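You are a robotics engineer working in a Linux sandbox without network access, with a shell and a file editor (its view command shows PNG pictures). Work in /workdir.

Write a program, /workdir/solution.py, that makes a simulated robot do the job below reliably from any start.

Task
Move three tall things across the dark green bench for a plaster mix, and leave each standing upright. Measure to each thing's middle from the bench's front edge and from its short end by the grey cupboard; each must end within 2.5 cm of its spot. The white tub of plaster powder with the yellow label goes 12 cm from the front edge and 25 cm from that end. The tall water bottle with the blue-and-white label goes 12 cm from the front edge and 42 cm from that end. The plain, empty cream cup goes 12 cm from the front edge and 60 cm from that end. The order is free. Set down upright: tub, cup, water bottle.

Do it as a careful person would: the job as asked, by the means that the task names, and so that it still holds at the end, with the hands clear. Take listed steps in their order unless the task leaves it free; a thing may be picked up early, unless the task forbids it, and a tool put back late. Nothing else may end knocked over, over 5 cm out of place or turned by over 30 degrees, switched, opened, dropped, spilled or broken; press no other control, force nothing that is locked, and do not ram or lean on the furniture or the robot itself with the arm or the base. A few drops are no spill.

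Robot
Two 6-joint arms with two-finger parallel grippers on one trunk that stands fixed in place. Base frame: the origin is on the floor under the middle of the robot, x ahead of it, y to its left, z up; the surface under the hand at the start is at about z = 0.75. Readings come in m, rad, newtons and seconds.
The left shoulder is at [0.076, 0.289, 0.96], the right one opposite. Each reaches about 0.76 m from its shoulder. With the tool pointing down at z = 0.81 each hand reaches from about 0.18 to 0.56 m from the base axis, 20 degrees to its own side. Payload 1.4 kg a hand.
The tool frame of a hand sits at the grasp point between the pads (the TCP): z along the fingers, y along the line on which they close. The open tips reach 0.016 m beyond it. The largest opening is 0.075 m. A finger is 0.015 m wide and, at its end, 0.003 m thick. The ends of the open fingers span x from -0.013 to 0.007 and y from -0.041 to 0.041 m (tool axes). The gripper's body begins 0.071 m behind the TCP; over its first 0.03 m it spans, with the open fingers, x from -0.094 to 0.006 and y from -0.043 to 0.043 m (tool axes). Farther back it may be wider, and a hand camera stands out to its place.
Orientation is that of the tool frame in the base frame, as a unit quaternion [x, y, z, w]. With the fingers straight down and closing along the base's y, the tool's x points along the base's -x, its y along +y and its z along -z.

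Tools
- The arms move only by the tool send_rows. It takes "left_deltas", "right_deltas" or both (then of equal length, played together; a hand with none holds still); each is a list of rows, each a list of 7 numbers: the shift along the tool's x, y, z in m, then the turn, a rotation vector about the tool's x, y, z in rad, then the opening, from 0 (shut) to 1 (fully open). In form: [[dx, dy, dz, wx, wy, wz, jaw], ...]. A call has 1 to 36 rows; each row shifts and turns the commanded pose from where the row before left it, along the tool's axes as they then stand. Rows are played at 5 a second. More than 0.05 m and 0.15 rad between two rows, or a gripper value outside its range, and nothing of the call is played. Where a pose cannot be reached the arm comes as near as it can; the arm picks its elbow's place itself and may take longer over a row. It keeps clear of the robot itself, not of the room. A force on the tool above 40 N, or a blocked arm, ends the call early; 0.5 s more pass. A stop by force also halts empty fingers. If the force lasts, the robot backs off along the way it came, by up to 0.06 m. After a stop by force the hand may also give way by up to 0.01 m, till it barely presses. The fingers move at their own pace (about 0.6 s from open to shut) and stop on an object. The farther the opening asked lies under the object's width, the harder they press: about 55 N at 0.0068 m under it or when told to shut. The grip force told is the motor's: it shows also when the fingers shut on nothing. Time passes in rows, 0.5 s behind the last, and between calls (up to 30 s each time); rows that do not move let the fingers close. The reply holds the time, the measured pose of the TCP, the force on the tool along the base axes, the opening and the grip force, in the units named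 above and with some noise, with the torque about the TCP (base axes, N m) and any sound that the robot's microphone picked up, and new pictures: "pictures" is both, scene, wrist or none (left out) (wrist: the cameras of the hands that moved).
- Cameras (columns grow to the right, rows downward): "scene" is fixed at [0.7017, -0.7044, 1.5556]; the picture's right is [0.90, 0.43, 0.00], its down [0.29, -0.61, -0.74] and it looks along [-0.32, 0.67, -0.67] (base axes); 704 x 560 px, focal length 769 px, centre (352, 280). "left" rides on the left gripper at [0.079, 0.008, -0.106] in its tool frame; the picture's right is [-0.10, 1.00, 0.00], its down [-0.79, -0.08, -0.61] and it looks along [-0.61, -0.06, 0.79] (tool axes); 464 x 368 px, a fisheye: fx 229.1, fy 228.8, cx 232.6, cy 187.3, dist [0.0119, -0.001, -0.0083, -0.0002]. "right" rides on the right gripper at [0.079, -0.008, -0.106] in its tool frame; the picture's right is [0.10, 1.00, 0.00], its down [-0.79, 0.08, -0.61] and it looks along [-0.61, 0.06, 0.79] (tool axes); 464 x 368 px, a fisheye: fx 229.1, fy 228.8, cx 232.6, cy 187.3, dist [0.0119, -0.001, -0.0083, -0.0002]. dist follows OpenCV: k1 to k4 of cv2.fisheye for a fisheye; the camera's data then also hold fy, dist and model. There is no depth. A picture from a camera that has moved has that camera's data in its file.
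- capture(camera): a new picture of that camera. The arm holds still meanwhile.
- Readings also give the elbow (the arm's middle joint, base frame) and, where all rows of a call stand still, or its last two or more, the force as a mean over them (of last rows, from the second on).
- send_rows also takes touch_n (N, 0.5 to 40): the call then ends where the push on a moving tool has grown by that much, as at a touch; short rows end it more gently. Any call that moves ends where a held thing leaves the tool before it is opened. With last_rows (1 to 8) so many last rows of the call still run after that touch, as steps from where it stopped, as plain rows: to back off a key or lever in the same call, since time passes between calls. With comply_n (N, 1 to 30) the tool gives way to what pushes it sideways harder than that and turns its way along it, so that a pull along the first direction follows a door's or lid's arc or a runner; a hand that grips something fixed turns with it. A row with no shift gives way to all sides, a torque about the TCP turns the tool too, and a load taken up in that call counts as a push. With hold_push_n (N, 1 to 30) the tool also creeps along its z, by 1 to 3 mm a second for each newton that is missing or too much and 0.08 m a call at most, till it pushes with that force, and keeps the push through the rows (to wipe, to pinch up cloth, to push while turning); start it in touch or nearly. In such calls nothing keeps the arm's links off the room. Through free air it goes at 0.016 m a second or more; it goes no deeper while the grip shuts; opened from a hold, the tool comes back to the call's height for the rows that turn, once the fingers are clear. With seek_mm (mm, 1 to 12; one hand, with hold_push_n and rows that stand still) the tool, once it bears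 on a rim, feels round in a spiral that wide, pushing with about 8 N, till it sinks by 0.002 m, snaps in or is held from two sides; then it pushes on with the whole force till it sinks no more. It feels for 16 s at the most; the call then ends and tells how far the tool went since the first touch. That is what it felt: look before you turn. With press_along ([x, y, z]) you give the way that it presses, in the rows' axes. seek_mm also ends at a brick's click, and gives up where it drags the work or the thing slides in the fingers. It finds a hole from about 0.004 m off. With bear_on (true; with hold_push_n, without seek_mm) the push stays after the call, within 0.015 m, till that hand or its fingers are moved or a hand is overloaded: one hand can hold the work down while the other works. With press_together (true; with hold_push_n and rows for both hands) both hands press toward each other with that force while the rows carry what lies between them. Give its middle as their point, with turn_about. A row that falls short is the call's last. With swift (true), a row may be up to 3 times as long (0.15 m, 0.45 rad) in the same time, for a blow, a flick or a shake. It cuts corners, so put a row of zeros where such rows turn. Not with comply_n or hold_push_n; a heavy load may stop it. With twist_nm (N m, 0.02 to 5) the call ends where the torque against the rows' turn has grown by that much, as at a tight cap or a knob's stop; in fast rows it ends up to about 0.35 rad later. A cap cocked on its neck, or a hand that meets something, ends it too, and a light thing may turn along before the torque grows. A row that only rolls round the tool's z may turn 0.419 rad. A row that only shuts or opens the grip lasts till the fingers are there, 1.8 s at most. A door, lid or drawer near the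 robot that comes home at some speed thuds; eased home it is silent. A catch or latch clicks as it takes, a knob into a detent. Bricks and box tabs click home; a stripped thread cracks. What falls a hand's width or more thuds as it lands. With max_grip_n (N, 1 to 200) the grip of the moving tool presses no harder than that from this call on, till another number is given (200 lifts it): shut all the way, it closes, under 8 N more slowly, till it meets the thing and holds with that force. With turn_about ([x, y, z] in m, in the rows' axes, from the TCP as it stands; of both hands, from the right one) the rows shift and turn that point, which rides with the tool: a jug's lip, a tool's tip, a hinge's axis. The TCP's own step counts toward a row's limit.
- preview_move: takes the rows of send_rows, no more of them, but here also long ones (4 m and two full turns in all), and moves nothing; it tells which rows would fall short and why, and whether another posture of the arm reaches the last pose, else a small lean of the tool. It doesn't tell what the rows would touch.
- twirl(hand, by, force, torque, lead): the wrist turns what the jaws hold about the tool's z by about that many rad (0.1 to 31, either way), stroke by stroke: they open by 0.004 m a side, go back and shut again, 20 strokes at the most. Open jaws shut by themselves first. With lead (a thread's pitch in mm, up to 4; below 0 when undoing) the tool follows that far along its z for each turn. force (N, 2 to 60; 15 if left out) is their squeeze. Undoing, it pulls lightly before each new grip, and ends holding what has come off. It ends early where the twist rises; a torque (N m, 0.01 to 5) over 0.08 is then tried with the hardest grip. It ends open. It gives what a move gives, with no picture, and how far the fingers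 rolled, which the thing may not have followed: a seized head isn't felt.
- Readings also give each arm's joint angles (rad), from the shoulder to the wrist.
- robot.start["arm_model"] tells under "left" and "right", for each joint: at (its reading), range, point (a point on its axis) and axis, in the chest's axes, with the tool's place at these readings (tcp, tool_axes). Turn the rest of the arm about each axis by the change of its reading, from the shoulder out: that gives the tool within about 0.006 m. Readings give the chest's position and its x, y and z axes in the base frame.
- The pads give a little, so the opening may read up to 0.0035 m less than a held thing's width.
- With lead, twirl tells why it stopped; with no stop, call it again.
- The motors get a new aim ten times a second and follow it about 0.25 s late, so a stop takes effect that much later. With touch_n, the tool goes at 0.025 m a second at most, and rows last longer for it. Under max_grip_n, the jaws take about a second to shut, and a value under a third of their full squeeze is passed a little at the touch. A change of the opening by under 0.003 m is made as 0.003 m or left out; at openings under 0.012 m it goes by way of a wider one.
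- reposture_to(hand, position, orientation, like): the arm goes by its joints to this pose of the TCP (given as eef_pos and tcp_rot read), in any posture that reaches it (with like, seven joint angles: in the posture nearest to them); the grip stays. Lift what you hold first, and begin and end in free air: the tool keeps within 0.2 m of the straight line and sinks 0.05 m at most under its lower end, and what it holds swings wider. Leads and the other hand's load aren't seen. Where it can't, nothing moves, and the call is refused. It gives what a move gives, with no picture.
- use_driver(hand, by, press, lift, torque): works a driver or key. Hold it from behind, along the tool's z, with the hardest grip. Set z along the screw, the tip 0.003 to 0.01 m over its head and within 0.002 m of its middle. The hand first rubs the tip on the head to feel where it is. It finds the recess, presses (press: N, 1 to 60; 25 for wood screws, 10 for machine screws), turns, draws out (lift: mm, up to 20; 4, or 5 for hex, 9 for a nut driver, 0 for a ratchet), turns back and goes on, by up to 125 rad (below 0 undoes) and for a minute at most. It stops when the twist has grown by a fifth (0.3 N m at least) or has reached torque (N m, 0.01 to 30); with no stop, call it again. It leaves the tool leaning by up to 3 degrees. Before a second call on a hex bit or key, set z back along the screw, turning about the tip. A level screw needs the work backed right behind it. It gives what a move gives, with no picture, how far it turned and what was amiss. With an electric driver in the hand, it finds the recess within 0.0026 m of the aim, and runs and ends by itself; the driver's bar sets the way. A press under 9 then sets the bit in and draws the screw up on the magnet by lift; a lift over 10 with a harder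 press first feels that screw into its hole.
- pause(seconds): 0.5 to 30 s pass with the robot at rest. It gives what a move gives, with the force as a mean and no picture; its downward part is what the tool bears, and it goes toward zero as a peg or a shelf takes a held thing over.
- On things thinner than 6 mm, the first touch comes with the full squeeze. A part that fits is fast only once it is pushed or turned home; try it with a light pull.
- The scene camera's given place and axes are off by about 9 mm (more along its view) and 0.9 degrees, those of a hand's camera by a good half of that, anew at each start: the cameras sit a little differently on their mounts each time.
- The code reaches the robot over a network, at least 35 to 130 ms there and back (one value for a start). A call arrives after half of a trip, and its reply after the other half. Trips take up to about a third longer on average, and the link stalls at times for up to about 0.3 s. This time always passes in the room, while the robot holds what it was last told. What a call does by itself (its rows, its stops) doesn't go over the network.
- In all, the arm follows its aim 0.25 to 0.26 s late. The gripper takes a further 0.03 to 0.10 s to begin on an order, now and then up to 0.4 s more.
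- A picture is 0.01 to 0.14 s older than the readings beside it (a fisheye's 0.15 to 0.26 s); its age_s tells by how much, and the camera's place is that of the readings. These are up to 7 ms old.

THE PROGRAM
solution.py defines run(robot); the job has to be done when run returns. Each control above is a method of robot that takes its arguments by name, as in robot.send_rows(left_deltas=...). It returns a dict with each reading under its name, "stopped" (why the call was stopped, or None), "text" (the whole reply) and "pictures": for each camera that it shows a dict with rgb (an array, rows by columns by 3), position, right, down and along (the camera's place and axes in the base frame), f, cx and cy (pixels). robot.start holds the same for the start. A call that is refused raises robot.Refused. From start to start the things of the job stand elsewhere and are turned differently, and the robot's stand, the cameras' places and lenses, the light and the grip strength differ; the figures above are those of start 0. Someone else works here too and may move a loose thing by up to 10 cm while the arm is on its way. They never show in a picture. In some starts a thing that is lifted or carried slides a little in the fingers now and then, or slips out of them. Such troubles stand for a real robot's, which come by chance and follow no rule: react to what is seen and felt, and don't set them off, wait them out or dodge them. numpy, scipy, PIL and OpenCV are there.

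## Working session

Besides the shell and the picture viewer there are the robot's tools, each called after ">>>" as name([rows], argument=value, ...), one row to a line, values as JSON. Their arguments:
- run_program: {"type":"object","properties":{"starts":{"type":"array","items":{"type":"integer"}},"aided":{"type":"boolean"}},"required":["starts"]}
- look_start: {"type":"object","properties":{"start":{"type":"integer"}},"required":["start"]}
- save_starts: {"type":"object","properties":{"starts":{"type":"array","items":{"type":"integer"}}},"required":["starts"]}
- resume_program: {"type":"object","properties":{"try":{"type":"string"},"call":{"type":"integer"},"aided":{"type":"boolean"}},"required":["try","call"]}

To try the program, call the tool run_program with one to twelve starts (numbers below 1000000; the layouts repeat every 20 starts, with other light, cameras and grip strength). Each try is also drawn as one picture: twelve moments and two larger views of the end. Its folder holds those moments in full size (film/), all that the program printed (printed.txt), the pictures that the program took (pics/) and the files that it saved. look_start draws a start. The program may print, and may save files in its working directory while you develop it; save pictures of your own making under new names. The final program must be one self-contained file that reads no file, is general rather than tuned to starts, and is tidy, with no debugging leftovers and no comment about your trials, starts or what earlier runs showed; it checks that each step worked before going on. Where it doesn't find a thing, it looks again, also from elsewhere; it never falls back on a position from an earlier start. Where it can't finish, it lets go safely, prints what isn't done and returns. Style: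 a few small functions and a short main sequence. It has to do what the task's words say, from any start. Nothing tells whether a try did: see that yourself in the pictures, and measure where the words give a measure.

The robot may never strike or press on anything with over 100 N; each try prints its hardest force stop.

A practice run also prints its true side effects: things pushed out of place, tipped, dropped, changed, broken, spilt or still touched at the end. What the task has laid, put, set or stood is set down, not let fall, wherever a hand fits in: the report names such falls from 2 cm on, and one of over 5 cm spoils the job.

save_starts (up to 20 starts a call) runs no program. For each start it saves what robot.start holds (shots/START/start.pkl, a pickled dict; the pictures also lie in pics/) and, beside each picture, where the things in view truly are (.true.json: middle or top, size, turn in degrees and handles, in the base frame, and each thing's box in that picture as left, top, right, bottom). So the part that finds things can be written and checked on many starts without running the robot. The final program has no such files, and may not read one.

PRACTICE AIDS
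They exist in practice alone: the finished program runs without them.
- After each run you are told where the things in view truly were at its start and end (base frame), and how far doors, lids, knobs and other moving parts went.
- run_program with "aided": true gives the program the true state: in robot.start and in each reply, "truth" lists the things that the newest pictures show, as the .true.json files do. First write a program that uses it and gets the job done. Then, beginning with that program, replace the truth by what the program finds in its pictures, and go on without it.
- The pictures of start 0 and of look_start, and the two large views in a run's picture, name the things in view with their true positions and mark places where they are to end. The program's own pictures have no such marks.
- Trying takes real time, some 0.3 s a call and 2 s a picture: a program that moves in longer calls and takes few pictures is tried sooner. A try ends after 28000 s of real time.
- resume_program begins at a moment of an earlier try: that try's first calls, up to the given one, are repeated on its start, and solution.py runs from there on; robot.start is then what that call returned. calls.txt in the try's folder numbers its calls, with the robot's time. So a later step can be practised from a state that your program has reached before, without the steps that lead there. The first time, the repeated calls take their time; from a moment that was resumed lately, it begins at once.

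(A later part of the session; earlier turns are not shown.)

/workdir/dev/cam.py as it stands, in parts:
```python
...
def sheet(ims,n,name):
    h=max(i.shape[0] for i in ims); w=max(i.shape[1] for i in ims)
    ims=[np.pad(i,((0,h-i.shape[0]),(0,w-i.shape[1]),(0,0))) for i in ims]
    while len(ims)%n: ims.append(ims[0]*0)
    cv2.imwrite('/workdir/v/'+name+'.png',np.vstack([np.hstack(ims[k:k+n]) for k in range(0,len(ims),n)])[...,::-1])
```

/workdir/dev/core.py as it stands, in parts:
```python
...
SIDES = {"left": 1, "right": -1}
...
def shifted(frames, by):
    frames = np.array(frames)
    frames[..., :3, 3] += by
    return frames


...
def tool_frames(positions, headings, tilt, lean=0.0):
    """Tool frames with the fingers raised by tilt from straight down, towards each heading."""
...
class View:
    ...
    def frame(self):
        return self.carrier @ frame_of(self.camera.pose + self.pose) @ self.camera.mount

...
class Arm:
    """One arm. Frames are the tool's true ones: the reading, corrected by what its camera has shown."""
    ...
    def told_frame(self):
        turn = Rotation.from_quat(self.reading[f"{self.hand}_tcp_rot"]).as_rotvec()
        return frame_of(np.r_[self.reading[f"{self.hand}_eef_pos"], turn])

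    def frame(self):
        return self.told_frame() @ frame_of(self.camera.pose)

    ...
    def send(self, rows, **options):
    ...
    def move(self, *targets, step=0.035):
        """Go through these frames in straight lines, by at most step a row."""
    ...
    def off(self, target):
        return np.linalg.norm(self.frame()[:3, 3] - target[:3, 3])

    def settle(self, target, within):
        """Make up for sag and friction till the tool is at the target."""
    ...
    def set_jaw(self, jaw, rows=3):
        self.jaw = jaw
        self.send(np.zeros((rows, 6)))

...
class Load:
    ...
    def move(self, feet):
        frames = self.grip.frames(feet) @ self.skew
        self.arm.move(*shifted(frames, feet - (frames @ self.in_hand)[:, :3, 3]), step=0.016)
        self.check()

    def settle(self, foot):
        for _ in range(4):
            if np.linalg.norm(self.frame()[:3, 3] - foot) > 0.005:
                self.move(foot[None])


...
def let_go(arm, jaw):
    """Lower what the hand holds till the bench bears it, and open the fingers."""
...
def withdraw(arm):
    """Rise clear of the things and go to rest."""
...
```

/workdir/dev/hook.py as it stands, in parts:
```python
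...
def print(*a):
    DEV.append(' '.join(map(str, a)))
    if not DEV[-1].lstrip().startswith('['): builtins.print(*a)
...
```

View /workdir/v/a.png

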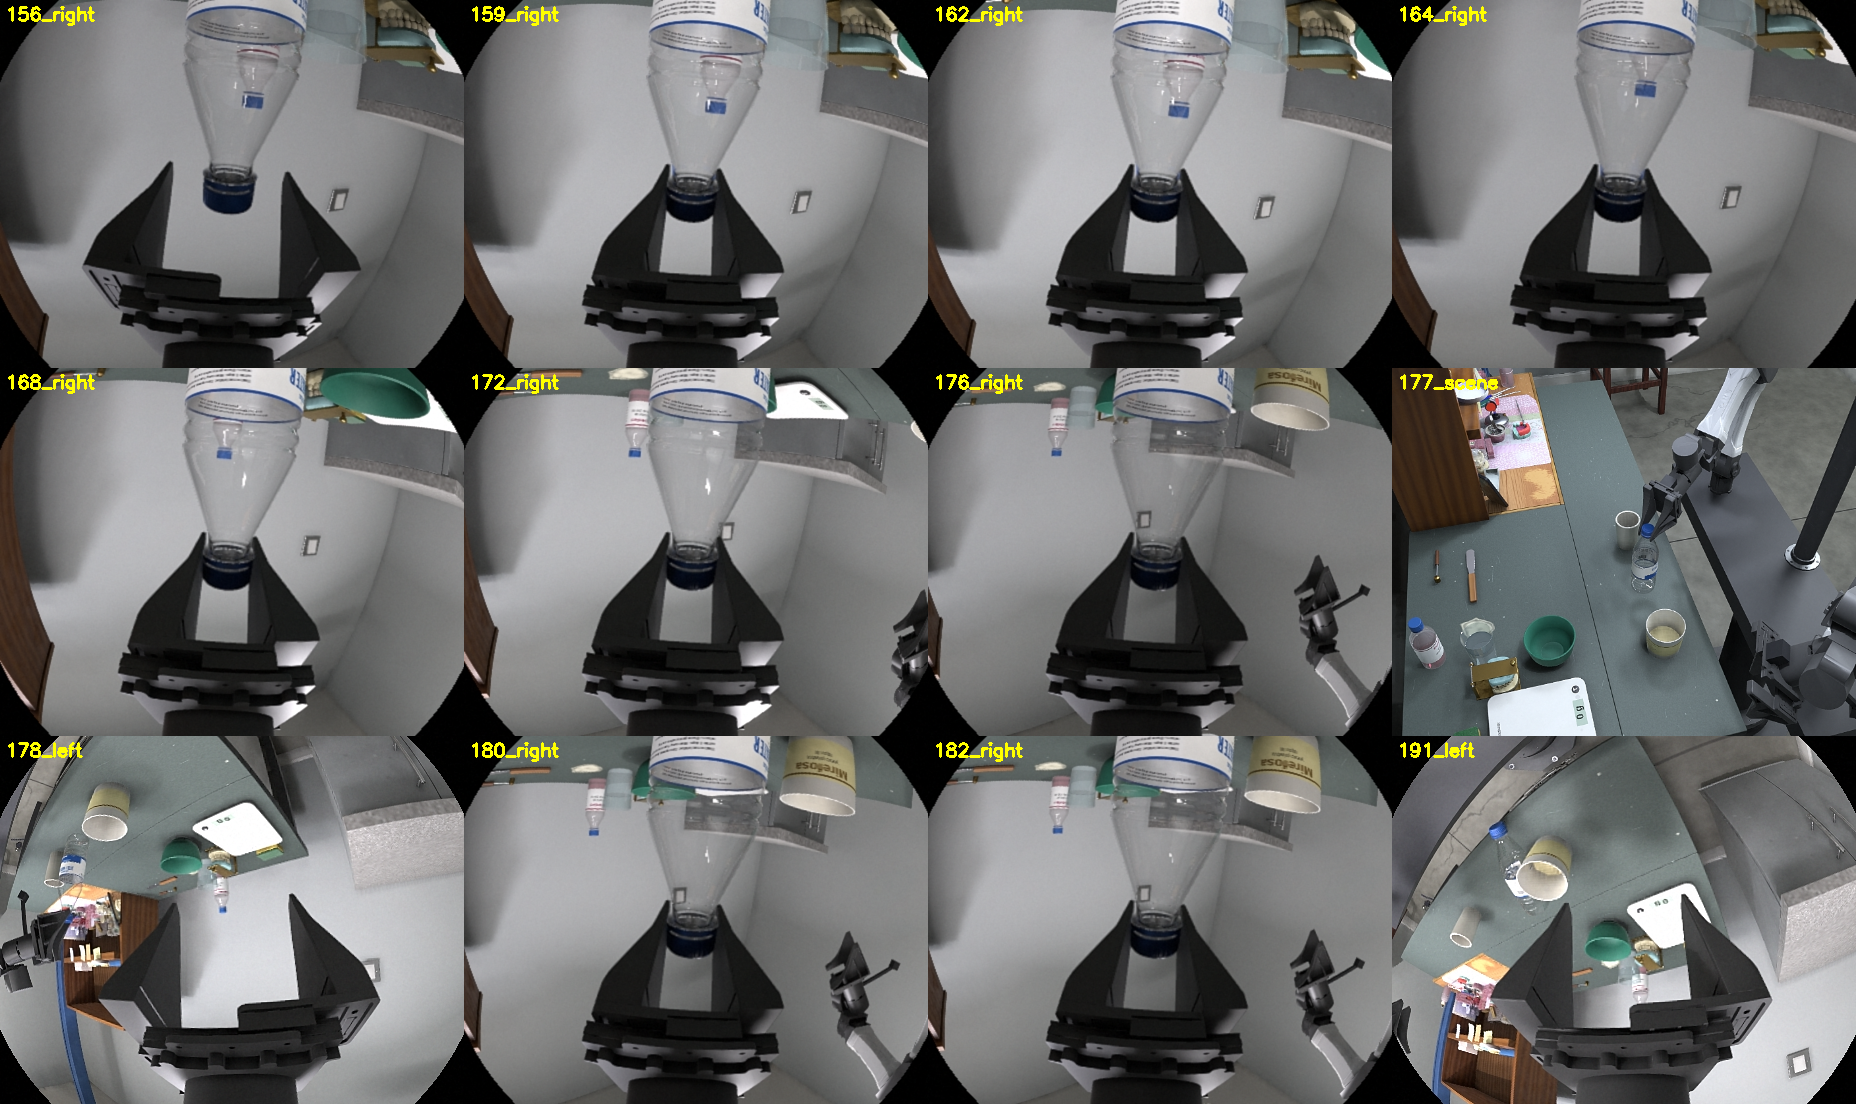

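```bash
cd /workdir && cp solution.py final_v2.py && cp dev/core.py solution.py && cat >> solution.py <<'E'

np.set_printoptions(precision=4, suppress=True, linewidth=220)
def run(robot):
    class Spy:
        start, Refused = robot.start, robot.Refused
        def send_rows(self, **kw):
            kw['pictures'] = 'both'
            r = robot.send_rows(**kw); show(r, len(kw['right_deltas']), kw.get('hold_push_n')); return r
    def show(r, *a):
        t = [t for t in r.get('truth', []) if t['name'] in ('water bottle',)]
        print(a, r['time_s'], r['right_eef_pos'], r['right_tcp_rot'], 'F', r['right_ft_force'], 'T', r['right_torque'], 'open', r['right_opening'], r['stopped'], [(x['centre'], x['foot_top_z'], x.get('tilt')) for x in t])
        print('    ', [l for l in r['text'].split('\n') if not l.startswith(('time_s', 'left', 'right', 'chest'))][:3])
    show(robot.start)
    arm = Arm(Spy(), 'right'); arm.jaw = 0
    let_go(arm, 1.0)
    withdraw(arm)
E
```

```text
(no output)
```

>>> resume_program(try="021_start33", call=164, aided=true)

```text
start 33: the program ran to its end; ended at 206 s after 6 calls; force stops 0; side effects: none; picture: runs/022_start33/film.png
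truly, at the start (base frame, m): plaster tub middle [0.651, -0.248, 0.795], turned -82.0 degrees; workbench top [0.595, -0.39, 0.75], turned -90.0 degrees; instrument cup middle [0.424, -0.123, 0.798], turned -180.0 degrees; water bottle middle [0.725, -0.076, 0.856], turned -145.0 degrees; green mixing bowl middle [0.614, 0.06, 0.788], turned -90.0 degrees; kitchen scale tare button middle [0.578, 0.175, 0.769], slid to -0.0 (shut 0.0, open 0.002); top bench drawer unit drawer middle [0.499, 0.05, 0.636], slid to 0.0 (shut 0.0, open 0.495); lid middle [0.725, -0.076, 0.96], turned -145.0 degrees
truly, at the end (base frame, m): plaster tub middle [0.347, 0.102, 0.795], turned -25.0 degrees; workbench top [0.595, -0.39, 0.75], turned -90.0 degrees; instrument cup middle [0.349, -0.248, 0.798], turned 164.0 degrees; water bottle middle [0.37, -0.081, 0.856], turned -128.0 degrees; lid middle [0.37, -0.081, 0.96], turned -128.0 degrees
truly, parts that move: kitchen scale tare button slides from 0 (shut) to 2 (open) mm: -0 at the start, -0 to -0 on the way, -0 at the end; top bench drawer unit drawer slides from 0 (shut) to 495 (open) mm: 0 at the start, 0 to 0 on the way, 0 at the end; articulator upper arm turns from 0 (shut) to 115 (open) degrees: -0 at the start, -0 to -0 on the way, -0 at the end; second bench drawer unit drawer slides from 0 (shut) to 495 (open) mm: 0 at the start, 0 to 0 on the way, 0 at the end
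() 192.4 [0.3426, -0.0761, 0.9564] [-0.273, 0.753, 0.197, 0.565] F [-0.2, 0.6, -0.5] T [-0.07, 0.0, -0.05] open 0.0302 None [([0.341, -0.077, 0.865], [0.758, 0.972], 0)]
     ['taken']
(16, 1) 196.2 [0.3461, -0.0725, 0.9482] [-0.269, 0.742, 0.201, 0.58] F [-0.6, -1.0, 2.7] T [-0.14, 0.05, 0.03] open 0.0302 None [([0.347, -0.072, 0.857], [0.749, 0.966], 2)]
     []
(6, 1) 198.0 [0.3474, -0.0719, 0.9479] [-0.267, 0.737, 0.203, 0.586] F [-1.4, 0.2, 3.7] T [-0.16, 0.13, -0.02] open 0.0302 None [([0.349, -0.07, 0.858], [0.749, 0.966], 3)]
     []
(4, None) 200.2 [0.3477, -0.072, 0.9482] [-0.267, 0.737, 0.203, 0.586] F [-1.1, 0.4, 0.9] T [-0.06, 0.03, 0.01] open 0.075 None [([0.364, -0.085, 0.858], [0.749, 0.967], 4)]
     []
(7, None) 202.2 [0.3457, -0.0726, 1.0037] [-0.273, 0.748, 0.201, 0.57] F [0.3, -0.8, -1.4] T [-0.05, -0.08, 0.06] open 0.075 None [([0.37, -0.081, 0.856], [0.75, 0.963], 0)]
     []
(5, None) 203.8 [0.3479, -0.0713, 1.0747] [-0.267, 0.738, 0.203, 0.586] F [0.0, -1.2, -2.4] T [0.0, -0.06, 0.03] open 0.075 None [([0.37, -0.081, 0.856], [0.75, 0.963], 0)]
     []
(9, None) 206.2 [0.2605, -0.289, 1.0726] [-0.199, 0.911, 0.078, 0.352] F [-0.1, 0.7, -2.7] T [0.01, 0.0, -0.06] open 0.075 None [([0.37, -0.081, 0.856], [0.75, 0.963], 0)]
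     []
```

```bash
cd /workdir && cat > solution.py <<'E'
def run(robot):
    def show(r, *a):
        t = [t for t in r.get('truth', []) if t['name'] in ('water bottle',)]
        print(a, r['time_s'], r['right_eef_pos'], r['right_tcp_rot'], 'F', r['right_ft_force'], 'open', r['right_opening'], r['stopped'], [(x['centre'], x['foot_top_z'], x.get('tilt')) for x in t])
    show(robot.start)
    print(robot.start['text'][-300:])
    for _ in range(3): show(robot.capture(camera='scene'))
    show(robot.capture(camera='right'))
    robot.pause(seconds=1)
    show(robot.capture(camera='scene'))
E
```

```text
(no output)
```

>>> resume_program(try="021_start33", call=167, aided=true)

```text
start 33: the program crashed; ended at 200 s after 1 calls; force stops 0; side effects: water bottle/cap is still touched; picture: runs/023_start33/film.png
truly, at the start (base frame, m): plaster tub middle [0.651, -0.248, 0.795], turned -82.0 degrees; workbench top [0.595, -0.39, 0.75], turned -90.0 degrees; instrument cup middle [0.424, -0.123, 0.798], turned -180.0 degrees; water bottle middle [0.725, -0.076, 0.856], turned -145.0 degrees; green mixing bowl middle [0.614, 0.06, 0.788], turned -90.0 degrees; kitchen scale tare button middle [0.578, 0.175, 0.769], slid to -0.0 (shut 0.0, open 0.002); top bench drawer unit drawer middle [0.499, 0.05, 0.636], slid to 0.0 (shut 0.0, open 0.495); lid middle [0.725, -0.076, 0.96], turned -145.0 degrees
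truly, at the end (base frame, m): plaster tub middle [0.347, 0.102, 0.795], turned -25.0 degrees; workbench top [0.595, -0.39, 0.75], turned -90.0 degrees; instrument cup middle [0.349, -0.248, 0.798], turned 164.0 degrees; water bottle middle [0.363, -0.086, 0.858], turned -128.0 degrees; lid middle [0.358, -0.09, 0.961], turned -128.0 degrees; green mixing bowl middle [0.614, 0.06, 0.788], turned -90.0 degrees; top bench drawer unit drawer middle [0.499, 0.05, 0.636], slid to 0.0 (shut 0.0, open 0.495); kitchen scale tare button middle [0.578, 0.175, 0.769], slid to -0.0 (shut 0.0, open 0.002)
truly, parts that move: kitchen scale tare button slides from 0 (shut) to 2 (open) mm: -0 at the start, -0 to -0 on the way, -0 at the end; top bench drawer unit drawer slides from 0 (shut) to 495 (open) mm: 0 at the start, 0 to 0 on the way, 0 at the end
() 200.3 [0.3467, -0.0732, 0.9483] [-0.268, 0.739, 0.202, 0.584] F [-0.2, 0.6, -0.1] open 0.075 None [([0.363, -0.086, 0.858], [0.749, 0.967], 4)]

right_grasp_force: 0.0
right_joint angles: [0.665, -0.25, 0.0, 2.791, -0.731, 1.557, -0.017]
right_elbow: [0.0241, -0.3281, 1.2159]
right joints allow a turn about the tool's z of: [2.094, -2.094]
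chest position: [0.0001, 0.0002, 0.96]
chest axes: [[1.0, 0.0, 0.0], [0.0, 1.0, 0.0], [0.0, 0.0, 1.0]]
Traceback (most recent call last):
  File "solution.py", line 7, in run
    for _ in range(3): show(robot.capture(camera='scene'))
                       ~~~~^^^^^^^^^^^^^^^^^^^^^^^^^^^^^^^
  File "solution.py", line 4, in show
    print(a, r['time_s'], r['right_eef_pos'], r['right_tcp_rot'], 'F', r['right_ft_force'], 'open', r['right_opening'], r['stopped'], [(x['centre'], x['foot_top_z'], x.get('tilt')) for x in t])
             ~^^^^^^^^^^
KeyError: 'time_s'
```

```bash
cd /workdir && cat > solution.py <<'E'
def run(robot):
    def show(r, *a):
        t = [t for t in r.get('truth', []) if t['name'] in ('water bottle', 'lid')]
        print(a, r.get('time_s'), r.get('right_eef_pos'), r.get('right_ft_force'), [(x['centre'], x['foot_top_z'], x.get('tilt'), x.get('size')) for x in t])
    show(robot.start)
    show(robot.capture(camera='right'))
    robot.pause(seconds=1)
    show(robot.capture(camera='right'))
    for _ in range(4):
        show(robot.send_rows(right_deltas=[[-0.0058, 0, -0.0015, 0, 0, 0, 1.0]], pictures='wrist'))
E
```

```text
(no output)
```

>>> resume_program(try="021_start33", call=167, aided=true)

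```text
start 33: the program ran to its end; ended at 205 s after 7 calls; force stops 0; side effects: water bottle/cap is still touched; picture: runs/024_start33/film.png
truly, at the start (base frame, m): plaster tub middle [0.651, -0.248, 0.795], turned -82.0 degrees; workbench top [0.595, -0.39, 0.75], turned -90.0 degrees; instrument cup middle [0.424, -0.123, 0.798], turned -180.0 degrees; water bottle middle [0.725, -0.076, 0.856], turned -145.0 degrees; green mixing bowl middle [0.614, 0.06, 0.788], turned -90.0 degrees; kitchen scale tare button middle [0.578, 0.175, 0.769], slid to -0.0 (shut 0.0, open 0.002); top bench drawer unit drawer middle [0.499, 0.05, 0.636], slid to 0.0 (shut 0.0, open 0.495); lid middle [0.725, -0.076, 0.96], turned -145.0 degrees
truly, at the end (base frame, m): plaster tub middle [0.347, 0.102, 0.795], turned -25.0 degrees; workbench top [0.595, -0.39, 0.75], turned -90.0 degrees; instrument cup middle [0.349, -0.248, 0.798], turned 164.0 degrees; water bottle middle [0.368, -0.082, 0.856], turned -128.0 degrees; lid middle [0.368, -0.082, 0.96], turned -128.0 degrees; green mixing bowl middle [0.614, 0.06, 0.788], turned -90.0 degrees; top bench drawer unit drawer middle [0.499, 0.05, 0.636], slid to 0.0 (shut 0.0, open 0.495); kitchen scale tare button middle [0.578, 0.175, 0.769], slid to -0.0 (shut 0.0, open 0.002)
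truly, parts that move: kitchen scale tare button slides from 0 (shut) to 2 (open) mm: -0 at the start, -0 to -0 on the way, -0 at the end; top bench drawer unit drawer slides from 0 (shut) to 495 (open) mm: 0 at the start, 0 to 0 on the way, 0 at the end
() 200.3 [0.3467, -0.0732, 0.9483] [-0.2, 0.6, -0.1] [([0.363, -0.086, 0.858], [0.749, 0.967], 4, [0.064, 0.064, 0.213]), ([0.358, -0.09, 0.961], [0.953, 0.969], 4, [0.032, 0.032, 0.013])]
() None None None [([0.363, -0.086, 0.858], [0.749, 0.967], 4, [0.064, 0.064, 0.213]), ([0.358, -0.09, 0.961], [0.953, 0.969], 4, [0.032, 0.032, 0.013])]
() None None None [([0.363, -0.086, 0.858], [0.749, 0.967], 4, [0.064, 0.064, 0.213]), ([0.358, -0.09, 0.961], [0.953, 0.969], 4, [0.032, 0.032, 0.013])]
() 202.7 [0.3431, -0.0748, 0.9436] [-0.2, -0.8, 0.8] [([0.369, -0.081, 0.857], [0.75, 0.964], 1, [0.064, 0.064, 0.213]), ([0.37, -0.081, 0.96], [0.953, 0.967], 1, [0.032, 0.032, 0.013])]
() 203.5 [0.3434, -0.075, 0.9474] [-0.5, -0.6, -4.1] [([0.368, -0.082, 0.857], [0.75, 0.963], 0, [0.064, 0.064, 0.213]), ([0.368, -0.082, 0.96], [0.953, 0.967], 0, [0.032, 0.032, 0.013])]
() 204.3 [0.3438, -0.0755, 0.9539] [2.1, 1.6, -2.4] [([0.368, -0.082, 0.856], [0.75, 0.963], 0, [0.064, 0.064, 0.213]), ([0.368, -0.082, 0.96], [0.953, 0.966], 0, [0.032, 0.032, 0.013])]
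() 205.1 [0.3435, -0.0756, 0.9591] [-0.6, 0.3, -1.9] [([0.368, -0.082, 0.856], [0.75, 0.963], 0, [0.064, 0.064, 0.213]), ([0.368, -0.082, 0.96], [0.953, 0.966], 0, [0.032, 0.032, 0.013])]
```

```bash
cd /workdir && ls runs/024_start33/pics && cmp final_v2.py dev/core.py && python3 - <<'E'
import sys,glob; sys.path.insert(0,'dev')
from cam import sheet
import cv2, numpy as np
ims=[]
for f in ['runs/021_start33/pics/182_right.png']+sorted(glob.glob('runs/024_start33/pics/*_right.png'))[-6:]:
    im=cv2.imread(f)[...,::-1][110:290,130:350]; im=cv2.resize((255*(im/255.)**0.5).astype(np.uint8),None,fx=2.1,fy=2.1,interpolation=cv2.INTER_CUBIC); cv2.putText(im,f[-13:-4],(5,20),0,0.6,(255,255,0),2); ims.append(im)
sheet(ims,4,'a')
E
```

```text
193_right.json
193_right.png
195_right.json
195_right.png
196_right.json
196_right.png
198_right.json
198_right.png
199_right.json
199_right.png
200_right.json
200_right.png
```

View /workdir/v/a.png

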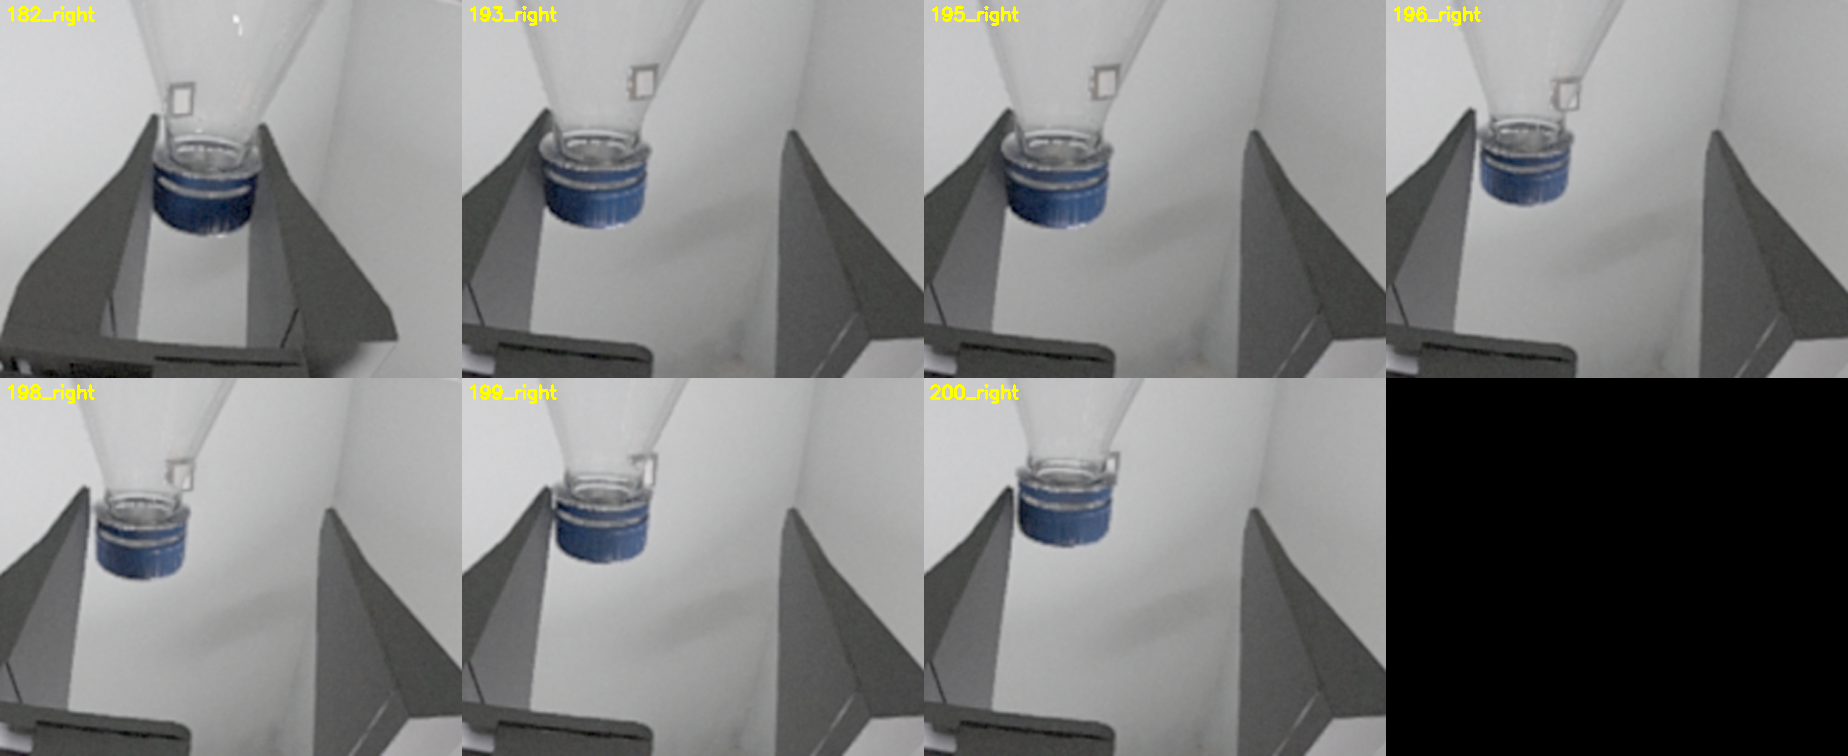

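```bash
cd /workdir && cat > t29.py <<'E'
import sys,glob,re,numpy as np
def vec(l,k): return np.array(re.search(k+r' \[([^\]]*)\]',l).group(1).split(),float)
rows=[]
for f in sorted(sum([glob.glob(f'runs/{p}*/dev.txt') for p in sys.argv[1:]],[])):
    c=None
    for l in open(f):
        if ' plan ' in l: w=l.split(); name,hand,tilt,swing=w[3],w[4],float(w[6]),float(w[8]); c=None
        if 'true None' in l: continue
        if 'picked' in l: p=l
        if 'carried' in l: c=l
        if 'opened' in l and c:
            d=vec(l,'true')-vec(c,'true'); dt=vec(l,'tcp')-vec(c,'tcp')
            t=vec(c,'tcp'); h=np.arctan2(t[1]-(.3 if hand=='left' else -.3),t[0]-.06)+np.radians(swing)
            R=np.array([[np.cos(h),np.sin(h)],[-np.sin(h),np.cos(h)]])
            rows.append((name,tilt,f[5:-8],hand,'h %.0f'%(1000*(vec(p,'tcp')[2]-.75)),'open',re.search(r'open (\S+)',c).group(1),'ahead/left',(R@(d-dt)[:2]*1000).round().tolist(),'tilt after',l.split()[-1]))
for r in sorted(rows):
    if r[0]=='bottle' or np.hypot(*r[8])>5 or r[-1]!='0': print(*r)
print(len(rows))
E
python3 t29.py 011 012 013 014 015 017 019 020
```

```text
bottle 45.0 011_start11 right h 209 open 0.03 ahead/left [1.0, -1.0] tilt after 0
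bottle 45.0 011_start14 left h 203 open 0.03 ahead/left [2.0, 2.0] tilt after 0
bottle 45.0 011_start2 left h 208 open 0.03 ahead/left [0.0, 2.0] tilt after 0
bottle 45.0 012_start4 right h 210 open 0.0299 ahead/left [2.0, -1.0] tilt after 0
bottle 45.0 017_start24 right h 209 open 0.03 ahead/left [2.0, -0.0] tilt after 0
bottle 45.0 017_start28 left h 202 open 0.0296 ahead/left [4.0, -1.0] tilt after 0
bottle 45.0 019_start48 left h 199 open 0.0297 ahead/left [2.0, -1.0] tilt after 0
bottle 45.0 019_start48 right h 206 open 0.0301 ahead/left [5.0, -2.0] tilt after 0
bottle 45.0 020_start48 right h 205 open 0.0301 ahead/left [1.0, -2.0] tilt after 0
bottle 55.0 011_start0 right h 200 open 0.0296 ahead/left [5.0, -0.0] tilt after 0
bottle 55.0 011_start12 right h 216 open 0.03 ahead/left [3.0, -2.0] tilt after 0
bottle 55.0 013_start12 right h 219 open 0.03 ahead/left [3.0, -2.0] tilt after 0
bottle 55.0 013_start9 right h 210 open 0.03 ahead/left [1.0, -1.0] tilt after 0
bottle 55.0 019_start32 right h 217 open 0.0304 ahead/left [8.0, -2.0] tilt after 0
bottle 65.0 012_start10 right h 211 open 0.03 ahead/left [8.0, -1.0] tilt after 0
bottle 65.0 012_start15 right h 208 open 0.03 ahead/left [10.0, -2.0] tilt after 0
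bottle 65.0 012_start9 right h 212 open 0.03 ahead/left [9.0, -1.0] tilt after 0
bottle 65.0 013_start3 left h 215 open 0.0304 ahead/left [5.0, 3.0] tilt after 0
bottle 65.0 013_start9 right h 212 open 0.03 ahead/left [8.0, -2.0] tilt after 0
bottle 65.0 014_start17 right h 206 open 0.0301 ahead/left [11.0, -4.0] tilt after 0
bottle 65.0 014_start7 right h 216 open 0.0303 ahead/left [7.0, -2.0] tilt after 0
bottle 65.0 015_start18 right h 214 open 0.0302 ahead/left [13.0, -0.0] tilt after 0
bottle 75.0 011_start11 right h 211 open 0.03 ahead/left [11.0, -0.0] tilt after 0
bottle 75.0 011_start14 right h 205 open 0.0299 ahead/left [10.0, -4.0] tilt after 0
bottle 75.0 012_start13 right h 197 open 0.0301 ahead/left [12.0, -1.0] tilt after 0
bottle 75.0 012_start16 right h 206 open 0.0302 ahead/left [10.0, 1.0] tilt after 0
bottle 75.0 015_start19 left h 202 open 0.0302 ahead/left [9.0, 0.0] tilt after 0
bottle 75.0 020_start34 right h 213 open 0.03 ahead/left [16.0, -4.0] tilt after 0
bottle 85.0 011_start2 right h 209 open 0.0302 ahead/left [8.0, -2.0] tilt after 0
bottle 85.0 012_start6 right h 202 open 0.0304 ahead/left [15.0, -2.0] tilt after 0
80
```

```bash
cd /workdir && cat > dev/probe.py <<'E'

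np.set_printoptions(precision=4, suppress=True, linewidth=220)
def run(robot):
    hand = [h for h in SIDES if h in robot.start['pictures']][0]
    class Spy:
        start, Refused = robot.start, robot.Refused
        def send_rows(self, **kw):
            kw['pictures'] = 'wrist'
            r = robot.send_rows(**kw); show(r, len(kw[hand + '_deltas']), kw.get('hold_push_n')); return r
    def show(r, *a):
        t = {t['name']: t for t in r.get('truth', [])}
        R = Rotation.from_quat(r[hand + '_tcp_rot']).as_matrix(); p = np.array(r[hand + '_eef_pos'])
        b, l = t.get('water bottle'), t.get('lid')
        print(a, p, 'tilt %.1f' % np.degrees(np.arccos(-R[2, 2])), 'Fz', r[hand + '_ft_force'][2], 'open', r[hand + '_opening'], 'gf', r[hand + '_grasp_force'], r['stopped'], b and (b['centre'], b['foot_top_z'][0], b.get('tilt')), 'lid in tool', l and (1000 * (l['centre'] - p) @ R).round())
    show(robot.start)
    arm = Arm(Spy(), hand); arm.jaw = 0
    trial(arm)
def lower(arm):
    def sinks(rows):
        before = arm.frame()
        arm.send(np.zeros((rows, 6)), hold_push_n=1, press_along=(-before[2, :3]).tolist())
        return arm.off(before) > 0.003
    for rows in (16, 6, 6, 6):
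        if not sinks(rows): break
E
cat dev/core.py dev/probe.py > solution.py; cat >> solution.py <<'E'
def trial(arm):
    lower(arm)
    arm.move(shifted(arm.frame(), (0, 0, 0.008)))
    arm.set_jaw(1.0, rows=4)
E
```

```text
(no output)
```

>>> resume_program(try="021_start33", call=164, aided=true)

```text
start 33: the program ran to its end; ended at 201 s after 4 calls; force stops 0; side effects: none; picture: runs/025_start33/film.png
truly, at the start (base frame, m): plaster tub middle [0.651, -0.248, 0.795], turned -82.0 degrees; workbench top [0.595, -0.39, 0.75], turned -90.0 degrees; instrument cup middle [0.424, -0.123, 0.798], turned -180.0 degrees; water bottle middle [0.725, -0.076, 0.856], turned -145.0 degrees; green mixing bowl middle [0.614, 0.06, 0.788], turned -90.0 degrees; kitchen scale tare button middle [0.578, 0.175, 0.769], slid to -0.0 (shut 0.0, open 0.002); top bench drawer unit drawer middle [0.499, 0.05, 0.636], slid to 0.0 (shut 0.0, open 0.495); lid middle [0.725, -0.076, 0.96], turned -145.0 degrees
truly, at the end (base frame, m): plaster tub middle [0.347, 0.102, 0.795], turned -25.0 degrees; workbench top [0.595, -0.39, 0.75], turned -90.0 degrees; instrument cup middle [0.349, -0.248, 0.798], turned 164.0 degrees; water bottle middle [0.354, -0.075, 0.857], turned -129.0 degrees; lid middle [0.354, -0.075, 0.96], turned -129.0 degrees; green mixing bowl middle [0.614, 0.06, 0.788], turned -90.0 degrees; top bench drawer unit drawer middle [0.499, 0.05, 0.636], slid to 0.0 (shut 0.0, open 0.495); kitchen scale tare button middle [0.578, 0.175, 0.769], slid to -0.0 (shut 0.0, open 0.002)
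truly, parts that move: kitchen scale tare button slides from 0 (shut) to 2 (open) mm: -0 at the start, -0 to -0 on the way, -0 at the end; top bench drawer unit drawer slides from 0 (shut) to 495 (open) mm: 0 at the start, 0 to 0 on the way, 0 at the end
() [ 0.3425 -0.0762  0.9564] tilt 73.5 Fz -0.2 open 0.0302 gf 54.8 None ([0.341, -0.077, 0.865], 0.758, 0) lid in tool [-10.   1.  -6.]
(16, 1) [ 0.3463 -0.073   0.948 ] tilt 75.6 Fz 4.3 open 0.0302 gf 55.5 None ([0.347, -0.072, 0.857], 0.749, 2) lid in tool [-12.   1.  -6.]
(6, 1) [ 0.3473 -0.072   0.9479] tilt 76.7 Fz 4.1 open 0.0302 gf 55.6 None ([0.349, -0.07, 0.858], 0.749, 3) lid in tool [-12.   1.  -6.]
(3, None) [ 0.3452 -0.0736  0.9483] tilt 76.0 Fz -3.2 open 0.0302 gf 54.8 None ([0.347, -0.072, 0.858], 0.749, 3) lid in tool [-12.   1.  -6.]
(4, None) [ 0.3448 -0.0735  0.9479] tilt 75.3 Fz 1.6 open 0.075 gf 0.1 None ([0.354, -0.075, 0.857], 0.75, 0) lid in tool [-13.  -7.   3.]
```

```bash
cd /workdir && cat > dev/loop.py <<'E'

np.set_printoptions(precision=4, suppress=True, linewidth=220)
S = {}
def peek(arm):
    r = arm.robot.capture(camera=arm.hand)
    t = {t['name']: t for t in r.get('truth', [])}
    f = arm.told_frame(); b, l = t['water bottle'], t['lid']
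    S.update(b=b, l=l)
    return '%s tilt %s z %d' % ((1000 * (l['centre'] - f[:3, 3]) @ f[:3, :3]).round().astype(int), b.get('tilt'), round(1000 * b['foot_top_z'][0]) - 750)
def lower(arm, **kw):
    def sinks(rows):
        before = arm.frame()
        arm.send(np.zeros((rows, 6)), hold_push_n=1, press_along=(-before[2, :3]).tolist(), **kw)
        return arm.off(before) > 0.003
    for rows in (16, 6, 6, 6):
        if not sinks(rows): break
def run(robot):
    hand = [h for h in SIDES if h in robot.start['pictures']][0]
    arm = Arm(robot, hand); arm.jaw = 0
    lower(arm); arm.move(shifted(arm.frame(), (0, 0, 0.008))); arm.set_jaw(1.0, rows=4); peek(arm)
    home = np.array(S['l']['centre'][:2])
    for name, height, tilt, force in TRIALS:
        lid = np.array(S['l']['centre'])
        if S['b'].get('tilt', 0) > 20: print('fallen'); return
        heading = np.arctan2(*(lid[:2] - arm.base)[::-1])
        target = tool_frames(np.r_[lid[:2], 0.75 + height], heading, np.radians(tilt))
        arm.move(shifted(target, (0, 0, 0.03)), step=0.012)
        arm.settle(target, 0.0025)
        arm.jaw = 0; arm.send(np.zeros((7, 6)), max_grip_n=force)
        up = shifted(arm.frame(), np.r_[home - lid[:2], 0.025]); arm.move(up, step=0.016); arm.settle(up, 0.005)
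        arm.settle(shifted(up, (0, 0, -0.016)), 0.005)
        a = peek(arm); b = globals()[name](arm); c = peek(arm)
        print(name, height, tilt, force, '| held', a, '| down', b, '| open', c, 'STUCK' * (S['b'].get('tilt', 0) > 1))
        if S['b'].get('tilt', 0) > 1:
            arm.send([[-0.005, 0, -0.0015, 0, 0, 0]]); arm.send(np.zeros((5, 6))); peek(arm)
def plain(arm):
    lower(arm); b = peek(arm); arm.set_jaw(1.0, rows=4); return b
def unload(arm):
    lower(arm); arm.move(shifted(arm.frame(), (0, 0, 0.008))); b = peek(arm); arm.set_jaw(1.0, rows=4); return b
E
cat dev/core.py dev/loop.py > solution.py; cat >> solution.py <<'E'
TRIALS = [('plain', h, 75, 200) for h in (0.212, 0.209, 0.206, 0.203, 0.201, 0.199, 0.197, 0.195, 0.193, 0.199, 0.197, 0.201)]
E
```

```text
(no output)
```

>>> resume_program(try="021_start33", call=164, aided=true)

```text
start 33: the program ran to its end; ended at 434 s after 173 calls; force stops 0; side effects: none; picture: runs/026_start33/film.png
truly, at the start (base frame, m): plaster tub middle [0.651, -0.248, 0.795], turned -82.0 degrees; workbench top [0.595, -0.39, 0.75], turned -90.0 degrees; instrument cup middle [0.424, -0.123, 0.798], turned -180.0 degrees; water bottle middle [0.725, -0.076, 0.856], turned -145.0 degrees; green mixing bowl middle [0.614, 0.06, 0.788], turned -90.0 degrees; kitchen scale tare button middle [0.578, 0.175, 0.769], slid to -0.0 (shut 0.0, open 0.002); top bench drawer unit drawer middle [0.499, 0.05, 0.636], slid to 0.0 (shut 0.0, open 0.495); lid middle [0.725, -0.076, 0.96], turned -145.0 degrees
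truly, at the end (base frame, m): plaster tub middle [0.347, 0.102, 0.795], turned -25.0 degrees; workbench top [0.595, -0.39, 0.75], turned -90.0 degrees; instrument cup middle [0.349, -0.248, 0.798], turned 164.0 degrees; water bottle middle [0.365, -0.065, 0.856], turned -132.0 degrees; lid middle [0.365, -0.065, 0.96], turned -132.0 degrees; green mixing bowl middle [0.614, 0.06, 0.788], turned -90.0 degrees; top bench drawer unit drawer middle [0.499, 0.05, 0.636], slid to 0.0 (shut 0.0, open 0.495); kitchen scale tare button middle [0.578, 0.175, 0.769], slid to -0.0 (shut 0.0, open 0.002); articulator upper arm middle [0.735, 0.11, 0.804], turned to -0.0 degrees (shut 0.0, open 115.0)
truly, parts that move: kitchen scale tare button slides from 0 (shut) to 2 (open) mm: -0 at the start, -0 to -0 on the way, -0 at the end; top bench drawer unit drawer slides from 0 (shut) to 495 (open) mm: 0 at the start, 0 to 0 on the way, 0 at the end; articulator upper arm turns from 0 (shut) to 115 (open) degrees: -0 at the start, -0 to -0 on the way, -0 at the end
plain 0.212 75 200 | held [2 2 1] tilt 0 z 8 | down [1 2 1] tilt 3 z -1 | open [ 0  3 10] tilt 0 z 0 
plain 0.209 75 200 | held [-2  1  0] tilt 1 z 9 | down [-3  1  0] tilt 3 z -1 | open [-8 -1 11] tilt 0 z 0 
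plain 0.206 75 200 | held [-3  2  0] tilt 0 z 10 | down [-4  2 -1] tilt 2 z -1 | open [-4  1  7] tilt 0 z 0 
plain 0.203 75 200 | held [-6  2 -2] tilt 1 z 9 | down [-8  2 -2] tilt 2 z -1 | open [-9  0  6] tilt 0 z 0 
plain 0.201 75 200 | held [-8  2 -3] tilt 1 z 8 | down [-9  2 -3] tilt 2 z -1 | open [-14   1   4] tilt 0 z 0 
plain 0.199 75 200 | held [-10   1  -3] tilt 1 z 9 | down [-11   1  -3] tilt 2 z -1 | open [-12   0   6] tilt 0 z 0 
plain 0.197 75 200 | held [-14   2  -3] tilt 0 z 9 | down [-14   2  -3] tilt 3 z -1 | open [-15  -7   6] tilt 0 z 0 
plain 0.195 75 200 | held [-15   2  -3] tilt 0 z 7 | down [-16   1  -3] tilt 3 z -1 | open [-24   2   8] tilt 0 z 0 
plain 0.193 75 200 | held [-17   2  -4] tilt 1 z 13 | down [-19   1  -5] tilt 2 z -1 | open [-22   0   2] tilt 0 z 0 
plain 0.199 75 200 | held [-11   2  -2] tilt 0 z 8 | down [-12   1  -2] tilt 3 z -1 | open [-18   1   8] tilt 0 z 0 
plain 0.197 75 200 | held [-13   0  -3] tilt 0 z 9 | down [-14   1  -4] tilt 2 z -1 | open [-15   0   6] tilt 0 z 0 
plain 0.201 75 200 | held [-9  1 -2] tilt 0 z 7 | down [-10   1  -2] tilt 3 z -1 | open [-11   1   9] tilt 0 z 0
```

```bash
cd /workdir && cat dev/core.py dev/loop.py > solution.py; cat >> solution.py <<'E'
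def run(robot):
    class R: start = dict(robot.start, pictures={'right': robot.capture(camera='right')['pictures']['right']})
    arm = Arm(R, 'right'); arm.robot = robot
    print('stuck', peek(arm))
    arm.move(shifted(arm.frame(), (0, 0, 0.02)), step=0.015); print('up 20', arm.frame()[:3, 3], peek(arm))
    arm.move(shifted(arm.frame(), (0, 0, 0.02)), step=0.015); print('up 20', arm.frame()[:3, 3], peek(arm))
    arm.move(shifted(arm.frame(), (0, 0, 0.03)), step=0.015); print('up 30', arm.frame()[:3, 3], peek(arm))
E
```

```text
(no output)
```

>>> resume_program(try="021_start33", call=167, aided=true)

```text
start 33: the program ran to its end; ended at 205 s after 8 calls; force stops 0; side effects: water bottle/cap is still touched; picture: runs/027_start33/film.png
truly, at the start (base frame, m): plaster tub middle [0.651, -0.248, 0.795], turned -82.0 degrees; workbench top [0.595, -0.39, 0.75], turned -90.0 degrees; instrument cup middle [0.424, -0.123, 0.798], turned -180.0 degrees; water bottle middle [0.725, -0.076, 0.856], turned -145.0 degrees; green mixing bowl middle [0.614, 0.06, 0.788], turned -90.0 degrees; kitchen scale tare button middle [0.578, 0.175, 0.769], slid to -0.0 (shut 0.0, open 0.002); top bench drawer unit drawer middle [0.499, 0.05, 0.636], slid to 0.0 (shut 0.0, open 0.495); lid middle [0.725, -0.076, 0.96], turned -145.0 degrees
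truly, at the end (base frame, m): plaster tub middle [0.347, 0.102, 0.795], turned -25.0 degrees; workbench top [0.595, -0.39, 0.75], turned -90.0 degrees; instrument cup middle [0.349, -0.248, 0.798], turned 164.0 degrees; water bottle middle [0.374, -0.103, 0.904], turned -125.0 degrees; lid middle [0.368, -0.081, 1.005], turned -125.0 degrees; green mixing bowl middle [0.614, 0.06, 0.788], turned -90.0 degrees; top bench drawer unit drawer middle [0.499, 0.05, 0.636], slid to 0.0 (shut 0.0, open 0.495); kitchen scale tare button middle [0.578, 0.175, 0.769], slid to -0.0 (shut 0.0, open 0.002)
truly, parts that move: kitchen scale tare button slides from 0 (shut) to 2 (open) mm: -0 at the start, -0 to -0 on the way, -0 at the end; top bench drawer unit drawer slides from 0 (shut) to 495 (open) mm: 0 at the start, 0 to 0 on the way, 0 at the end
stuck [-12 -20  -5] tilt 4 z -1
up 20 [ 0.3415 -0.0759  0.9516] [-14 -22  15] tilt 5 z -2
up 20 [ 0.3402 -0.0765  0.9687] [-11 -21  16] tilt 13 z 11
up 30 [ 0.3406 -0.0769  0.9983] [-11 -21  16] tilt 13 z 40
```

```bash
cd /workdir && cat > solution.py <<'E'
def run(robot):
    def show(r, *a):
        t = [t for t in r.get('truth', []) if t['name'] in ('water bottle', 'lid')]
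        print(a, r.get('time_s'), r.get('right_eef_pos'), r.get('right_opening'), [(x['centre'], x['foot_top_z'], x.get('tilt')) for x in t])
    show(robot.start)
    show(robot.capture(camera='scene'))
    show(robot.capture(camera='right'))
E
```

```text
(no output)
```

>>> resume_program(try="021_start33", call=168, aided=true)

```text
start 33: the program ran to its end; ended at 202 s after 2 calls; force stops 0; side effects: water bottle/cap is still touched; water bottle/cap does not stay where it was left; water bottle does not stay where it was left; picture: runs/028_start33/film.png
truly, at the start (base frame, m): plaster tub middle [0.651, -0.248, 0.795], turned -82.0 degrees; workbench top [0.595, -0.39, 0.75], turned -90.0 degrees; instrument cup middle [0.424, -0.123, 0.798], turned -180.0 degrees; water bottle middle [0.725, -0.076, 0.856], turned -145.0 degrees; green mixing bowl middle [0.614, 0.06, 0.788], turned -90.0 degrees; kitchen scale tare button middle [0.578, 0.175, 0.769], slid to -0.0 (shut 0.0, open 0.002); top bench drawer unit drawer middle [0.499, 0.05, 0.636], slid to 0.0 (shut 0.0, open 0.495); lid middle [0.725, -0.076, 0.96], turned -145.0 degrees
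truly, at the end (base frame, m): plaster tub middle [0.347, 0.102, 0.795], turned -25.0 degrees; workbench top [0.595, -0.39, 0.75], turned -90.0 degrees; instrument cup middle [0.349, -0.248, 0.798], turned 164.0 degrees; water bottle middle [0.377, -0.081, 0.905], turned -126.0 degrees; lid middle [0.375, -0.078, 1.009], turned -126.0 degrees; green mixing bowl middle [0.614, 0.06, 0.788], turned -90.0 degrees; kitchen scale tare button middle [0.578, 0.175, 0.769], slid to -0.0 (shut 0.0, open 0.002); top bench drawer unit drawer middle [0.499, 0.05, 0.636], slid to 0.0 (shut 0.0, open 0.495)
truly, parts that move: kitchen scale tare button slides from 0 (shut) to 2 (open) mm: -0 at the start, -0 to -0 on the way, -0 at the end; top bench drawer unit drawer slides from 0 (shut) to 495 (open) mm: 0 at the start, 0 to 0 on the way, 0 at the end
() 202.2 [0.3434, -0.0748, 0.9994] 0.075 [([0.378, -0.088, 0.904], [0.794, 1.015], 6), ([0.375, -0.078, 1.007], [0.999, 1.016], 6)]
() None None None [([0.378, -0.084, 0.905], [0.796, 1.014], 4), ([0.375, -0.078, 1.008], [1.0, 1.016], 4)]
() None None None [([0.377, -0.081, 0.905], [0.797, 1.013], 2), ([0.375, -0.078, 1.009], [1.001, 1.016], 2)]
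```

```bash
cd /workdir && python3 - <<'E'
import glob,re,numpy as np
def vec(l,k): return np.array(re.search(k+r' \[([^\]]*)\]',l).group(1).split(),float)
out=[]
for f in sorted(sum([glob.glob(f'runs/{p}*/dev.txt') for p in '011 012 013 014 015 017 019 020'.split()],[])):
    for l in open(f):
        if ' plan ' in l: w=l.split(); name,tilt=w[3],float(w[6])
        if ' sight ' in l: s=l
        if 'picked' in l and name=='bottle' and 'true None' not in l:
            out.append((tilt,round(1000*(vec(l,'tcp')[2]-vec(s,'sight')[2]))))
for t in sorted({t for t,h in out}): print(t,sorted(h for tt,h in out if tt==t))
E
ls runs/021_start54/pics | grep png | tail -62 | tr '\n' ' '; sed -n '/^class Load/,$p' dev/p6_main.py | sed -n '58,110p'
```

```text
45.0 [200, 200, 201, 202, 202, 202, 203, 203, 203, 204, 206]
55.0 [201, 201, 201, 202, 203, 206]
65.0 [201, 202, 203, 205, 205, 205, 205, 205, 205, 205]
75.0 [194, 199, 200, 200, 201, 202, 203]
85.0 [203, 203]
233_right.png 235_left.png 244_left.png 246_left.png 248_left.png 250_right.png 252_right.png 254_right.png 255_scene.png 257_scene.png 258_left.png 260_scene.png 261_left.png 262_right.png 266_right.png 269_right.png 276_right.png 278_right.png 280_right.png 281_scene.png 282_left.png 284_right.png 285_scene.png 286_left.png 288_right.png 289_scene.png 290_left.png 292_right.png 300_left.png 303_left.png 305_left.png 307_right.png 309_right.png 311_right.png 312_scene.png 314_scene.png 315_left.png 317_scene.png 318_left.png 319_right.png 322_right.png 324_right.png 329_right.png 331_right.png 333_right.png 335_right.png 336_scene.png 337_left.png 339_right.png 340_scene.png 341_left.png 343_right.png 344_scene.png 345_left.png 347_right.png 355_left.png 357_left.png 359_left.png 361_right.png 364_right.png 366_right.png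 367_scene.png         job.check_nothing_moved(load.arm, load)
        load.move(leg)
    job.check_nothing_moved(load.arm, load)
    outward = route[-1] - load.arm.base
    give = 0.008 * load.grip.tilt * outward / np.linalg.norm(outward)  # of the wrist, as the bench takes the weight
    load.settle(way[-1] - np.r_[give, load.thing.lift - 0.009])


def let_go(arm, jaw):
    """Lower what the hand holds till the bench bears it, and open the fingers."""
    def sinks(rows):
        before = arm.frame()
        arm.send(np.zeros((rows, 6)), hold_push_n=1, press_along=(-before[2, :3]).tolist())
        return arm.off(before) > 0.003

    with suppress(Mishap):
        for rows in (16, 6, 6, 6):
            if not arm.holds() or not sinks(rows):
                break
    arm.set_jaw(jaw, rows=4)


def withdraw(arm):
    """Rise clear of the things and go to rest."""
    for _ in range(3):
        with suppress(Mishap):
            now = arm.frame()
            above = shifted(now, (0, 0, min(HOVER, arm.overhead(now)[2, 3] - now[2, 3])))
            arm.move(above, step=0.015)
            arm.move(arm.overhead(above))
            arm.jaw = 1.0
            arm.move(arm.lookout("rest"))
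            return
    raise Mishap(f"the {arm.hand} hand does not come away")


def perform(job, move):
    grip = move.grip
    job.misses[grip.thing] = np.inf
    try:
        load, error = pick_up(job, grip)
        carry(job, load, move.route, error)
    except Mishap as mishap:
        print(f"Starting over: {mishap}.")
        job.failed.append(grip)
    finally:
        let_go(grip.arm, grip.thing.jaw)
        withdraw(grip.arm)


def advance(job):
    """Make the best next move, and measure how things stand after it."""
    try:
```

```bash
cd /workdir && python3 - <<'E'
import sys; sys.path.insert(0,'dev')
from cam import sheet
import cv2, numpy as np, json
ims=[]
for n in "269_right 276_right 278_right 280_right 284_right 288_right 289_scene 290_left 292_right 300_left 312_scene 311_right".split():
    im=cv2.resize(cv2.imread(f'runs/021_start54/pics/{n}.png')[...,::-1],(464,368)).copy(); cv2.putText(im,n,(5,20),0,0.6,(255,255,0),2); ims.append(im)
sheet(ims,4,'a')
E
```

```text
(no output)
```

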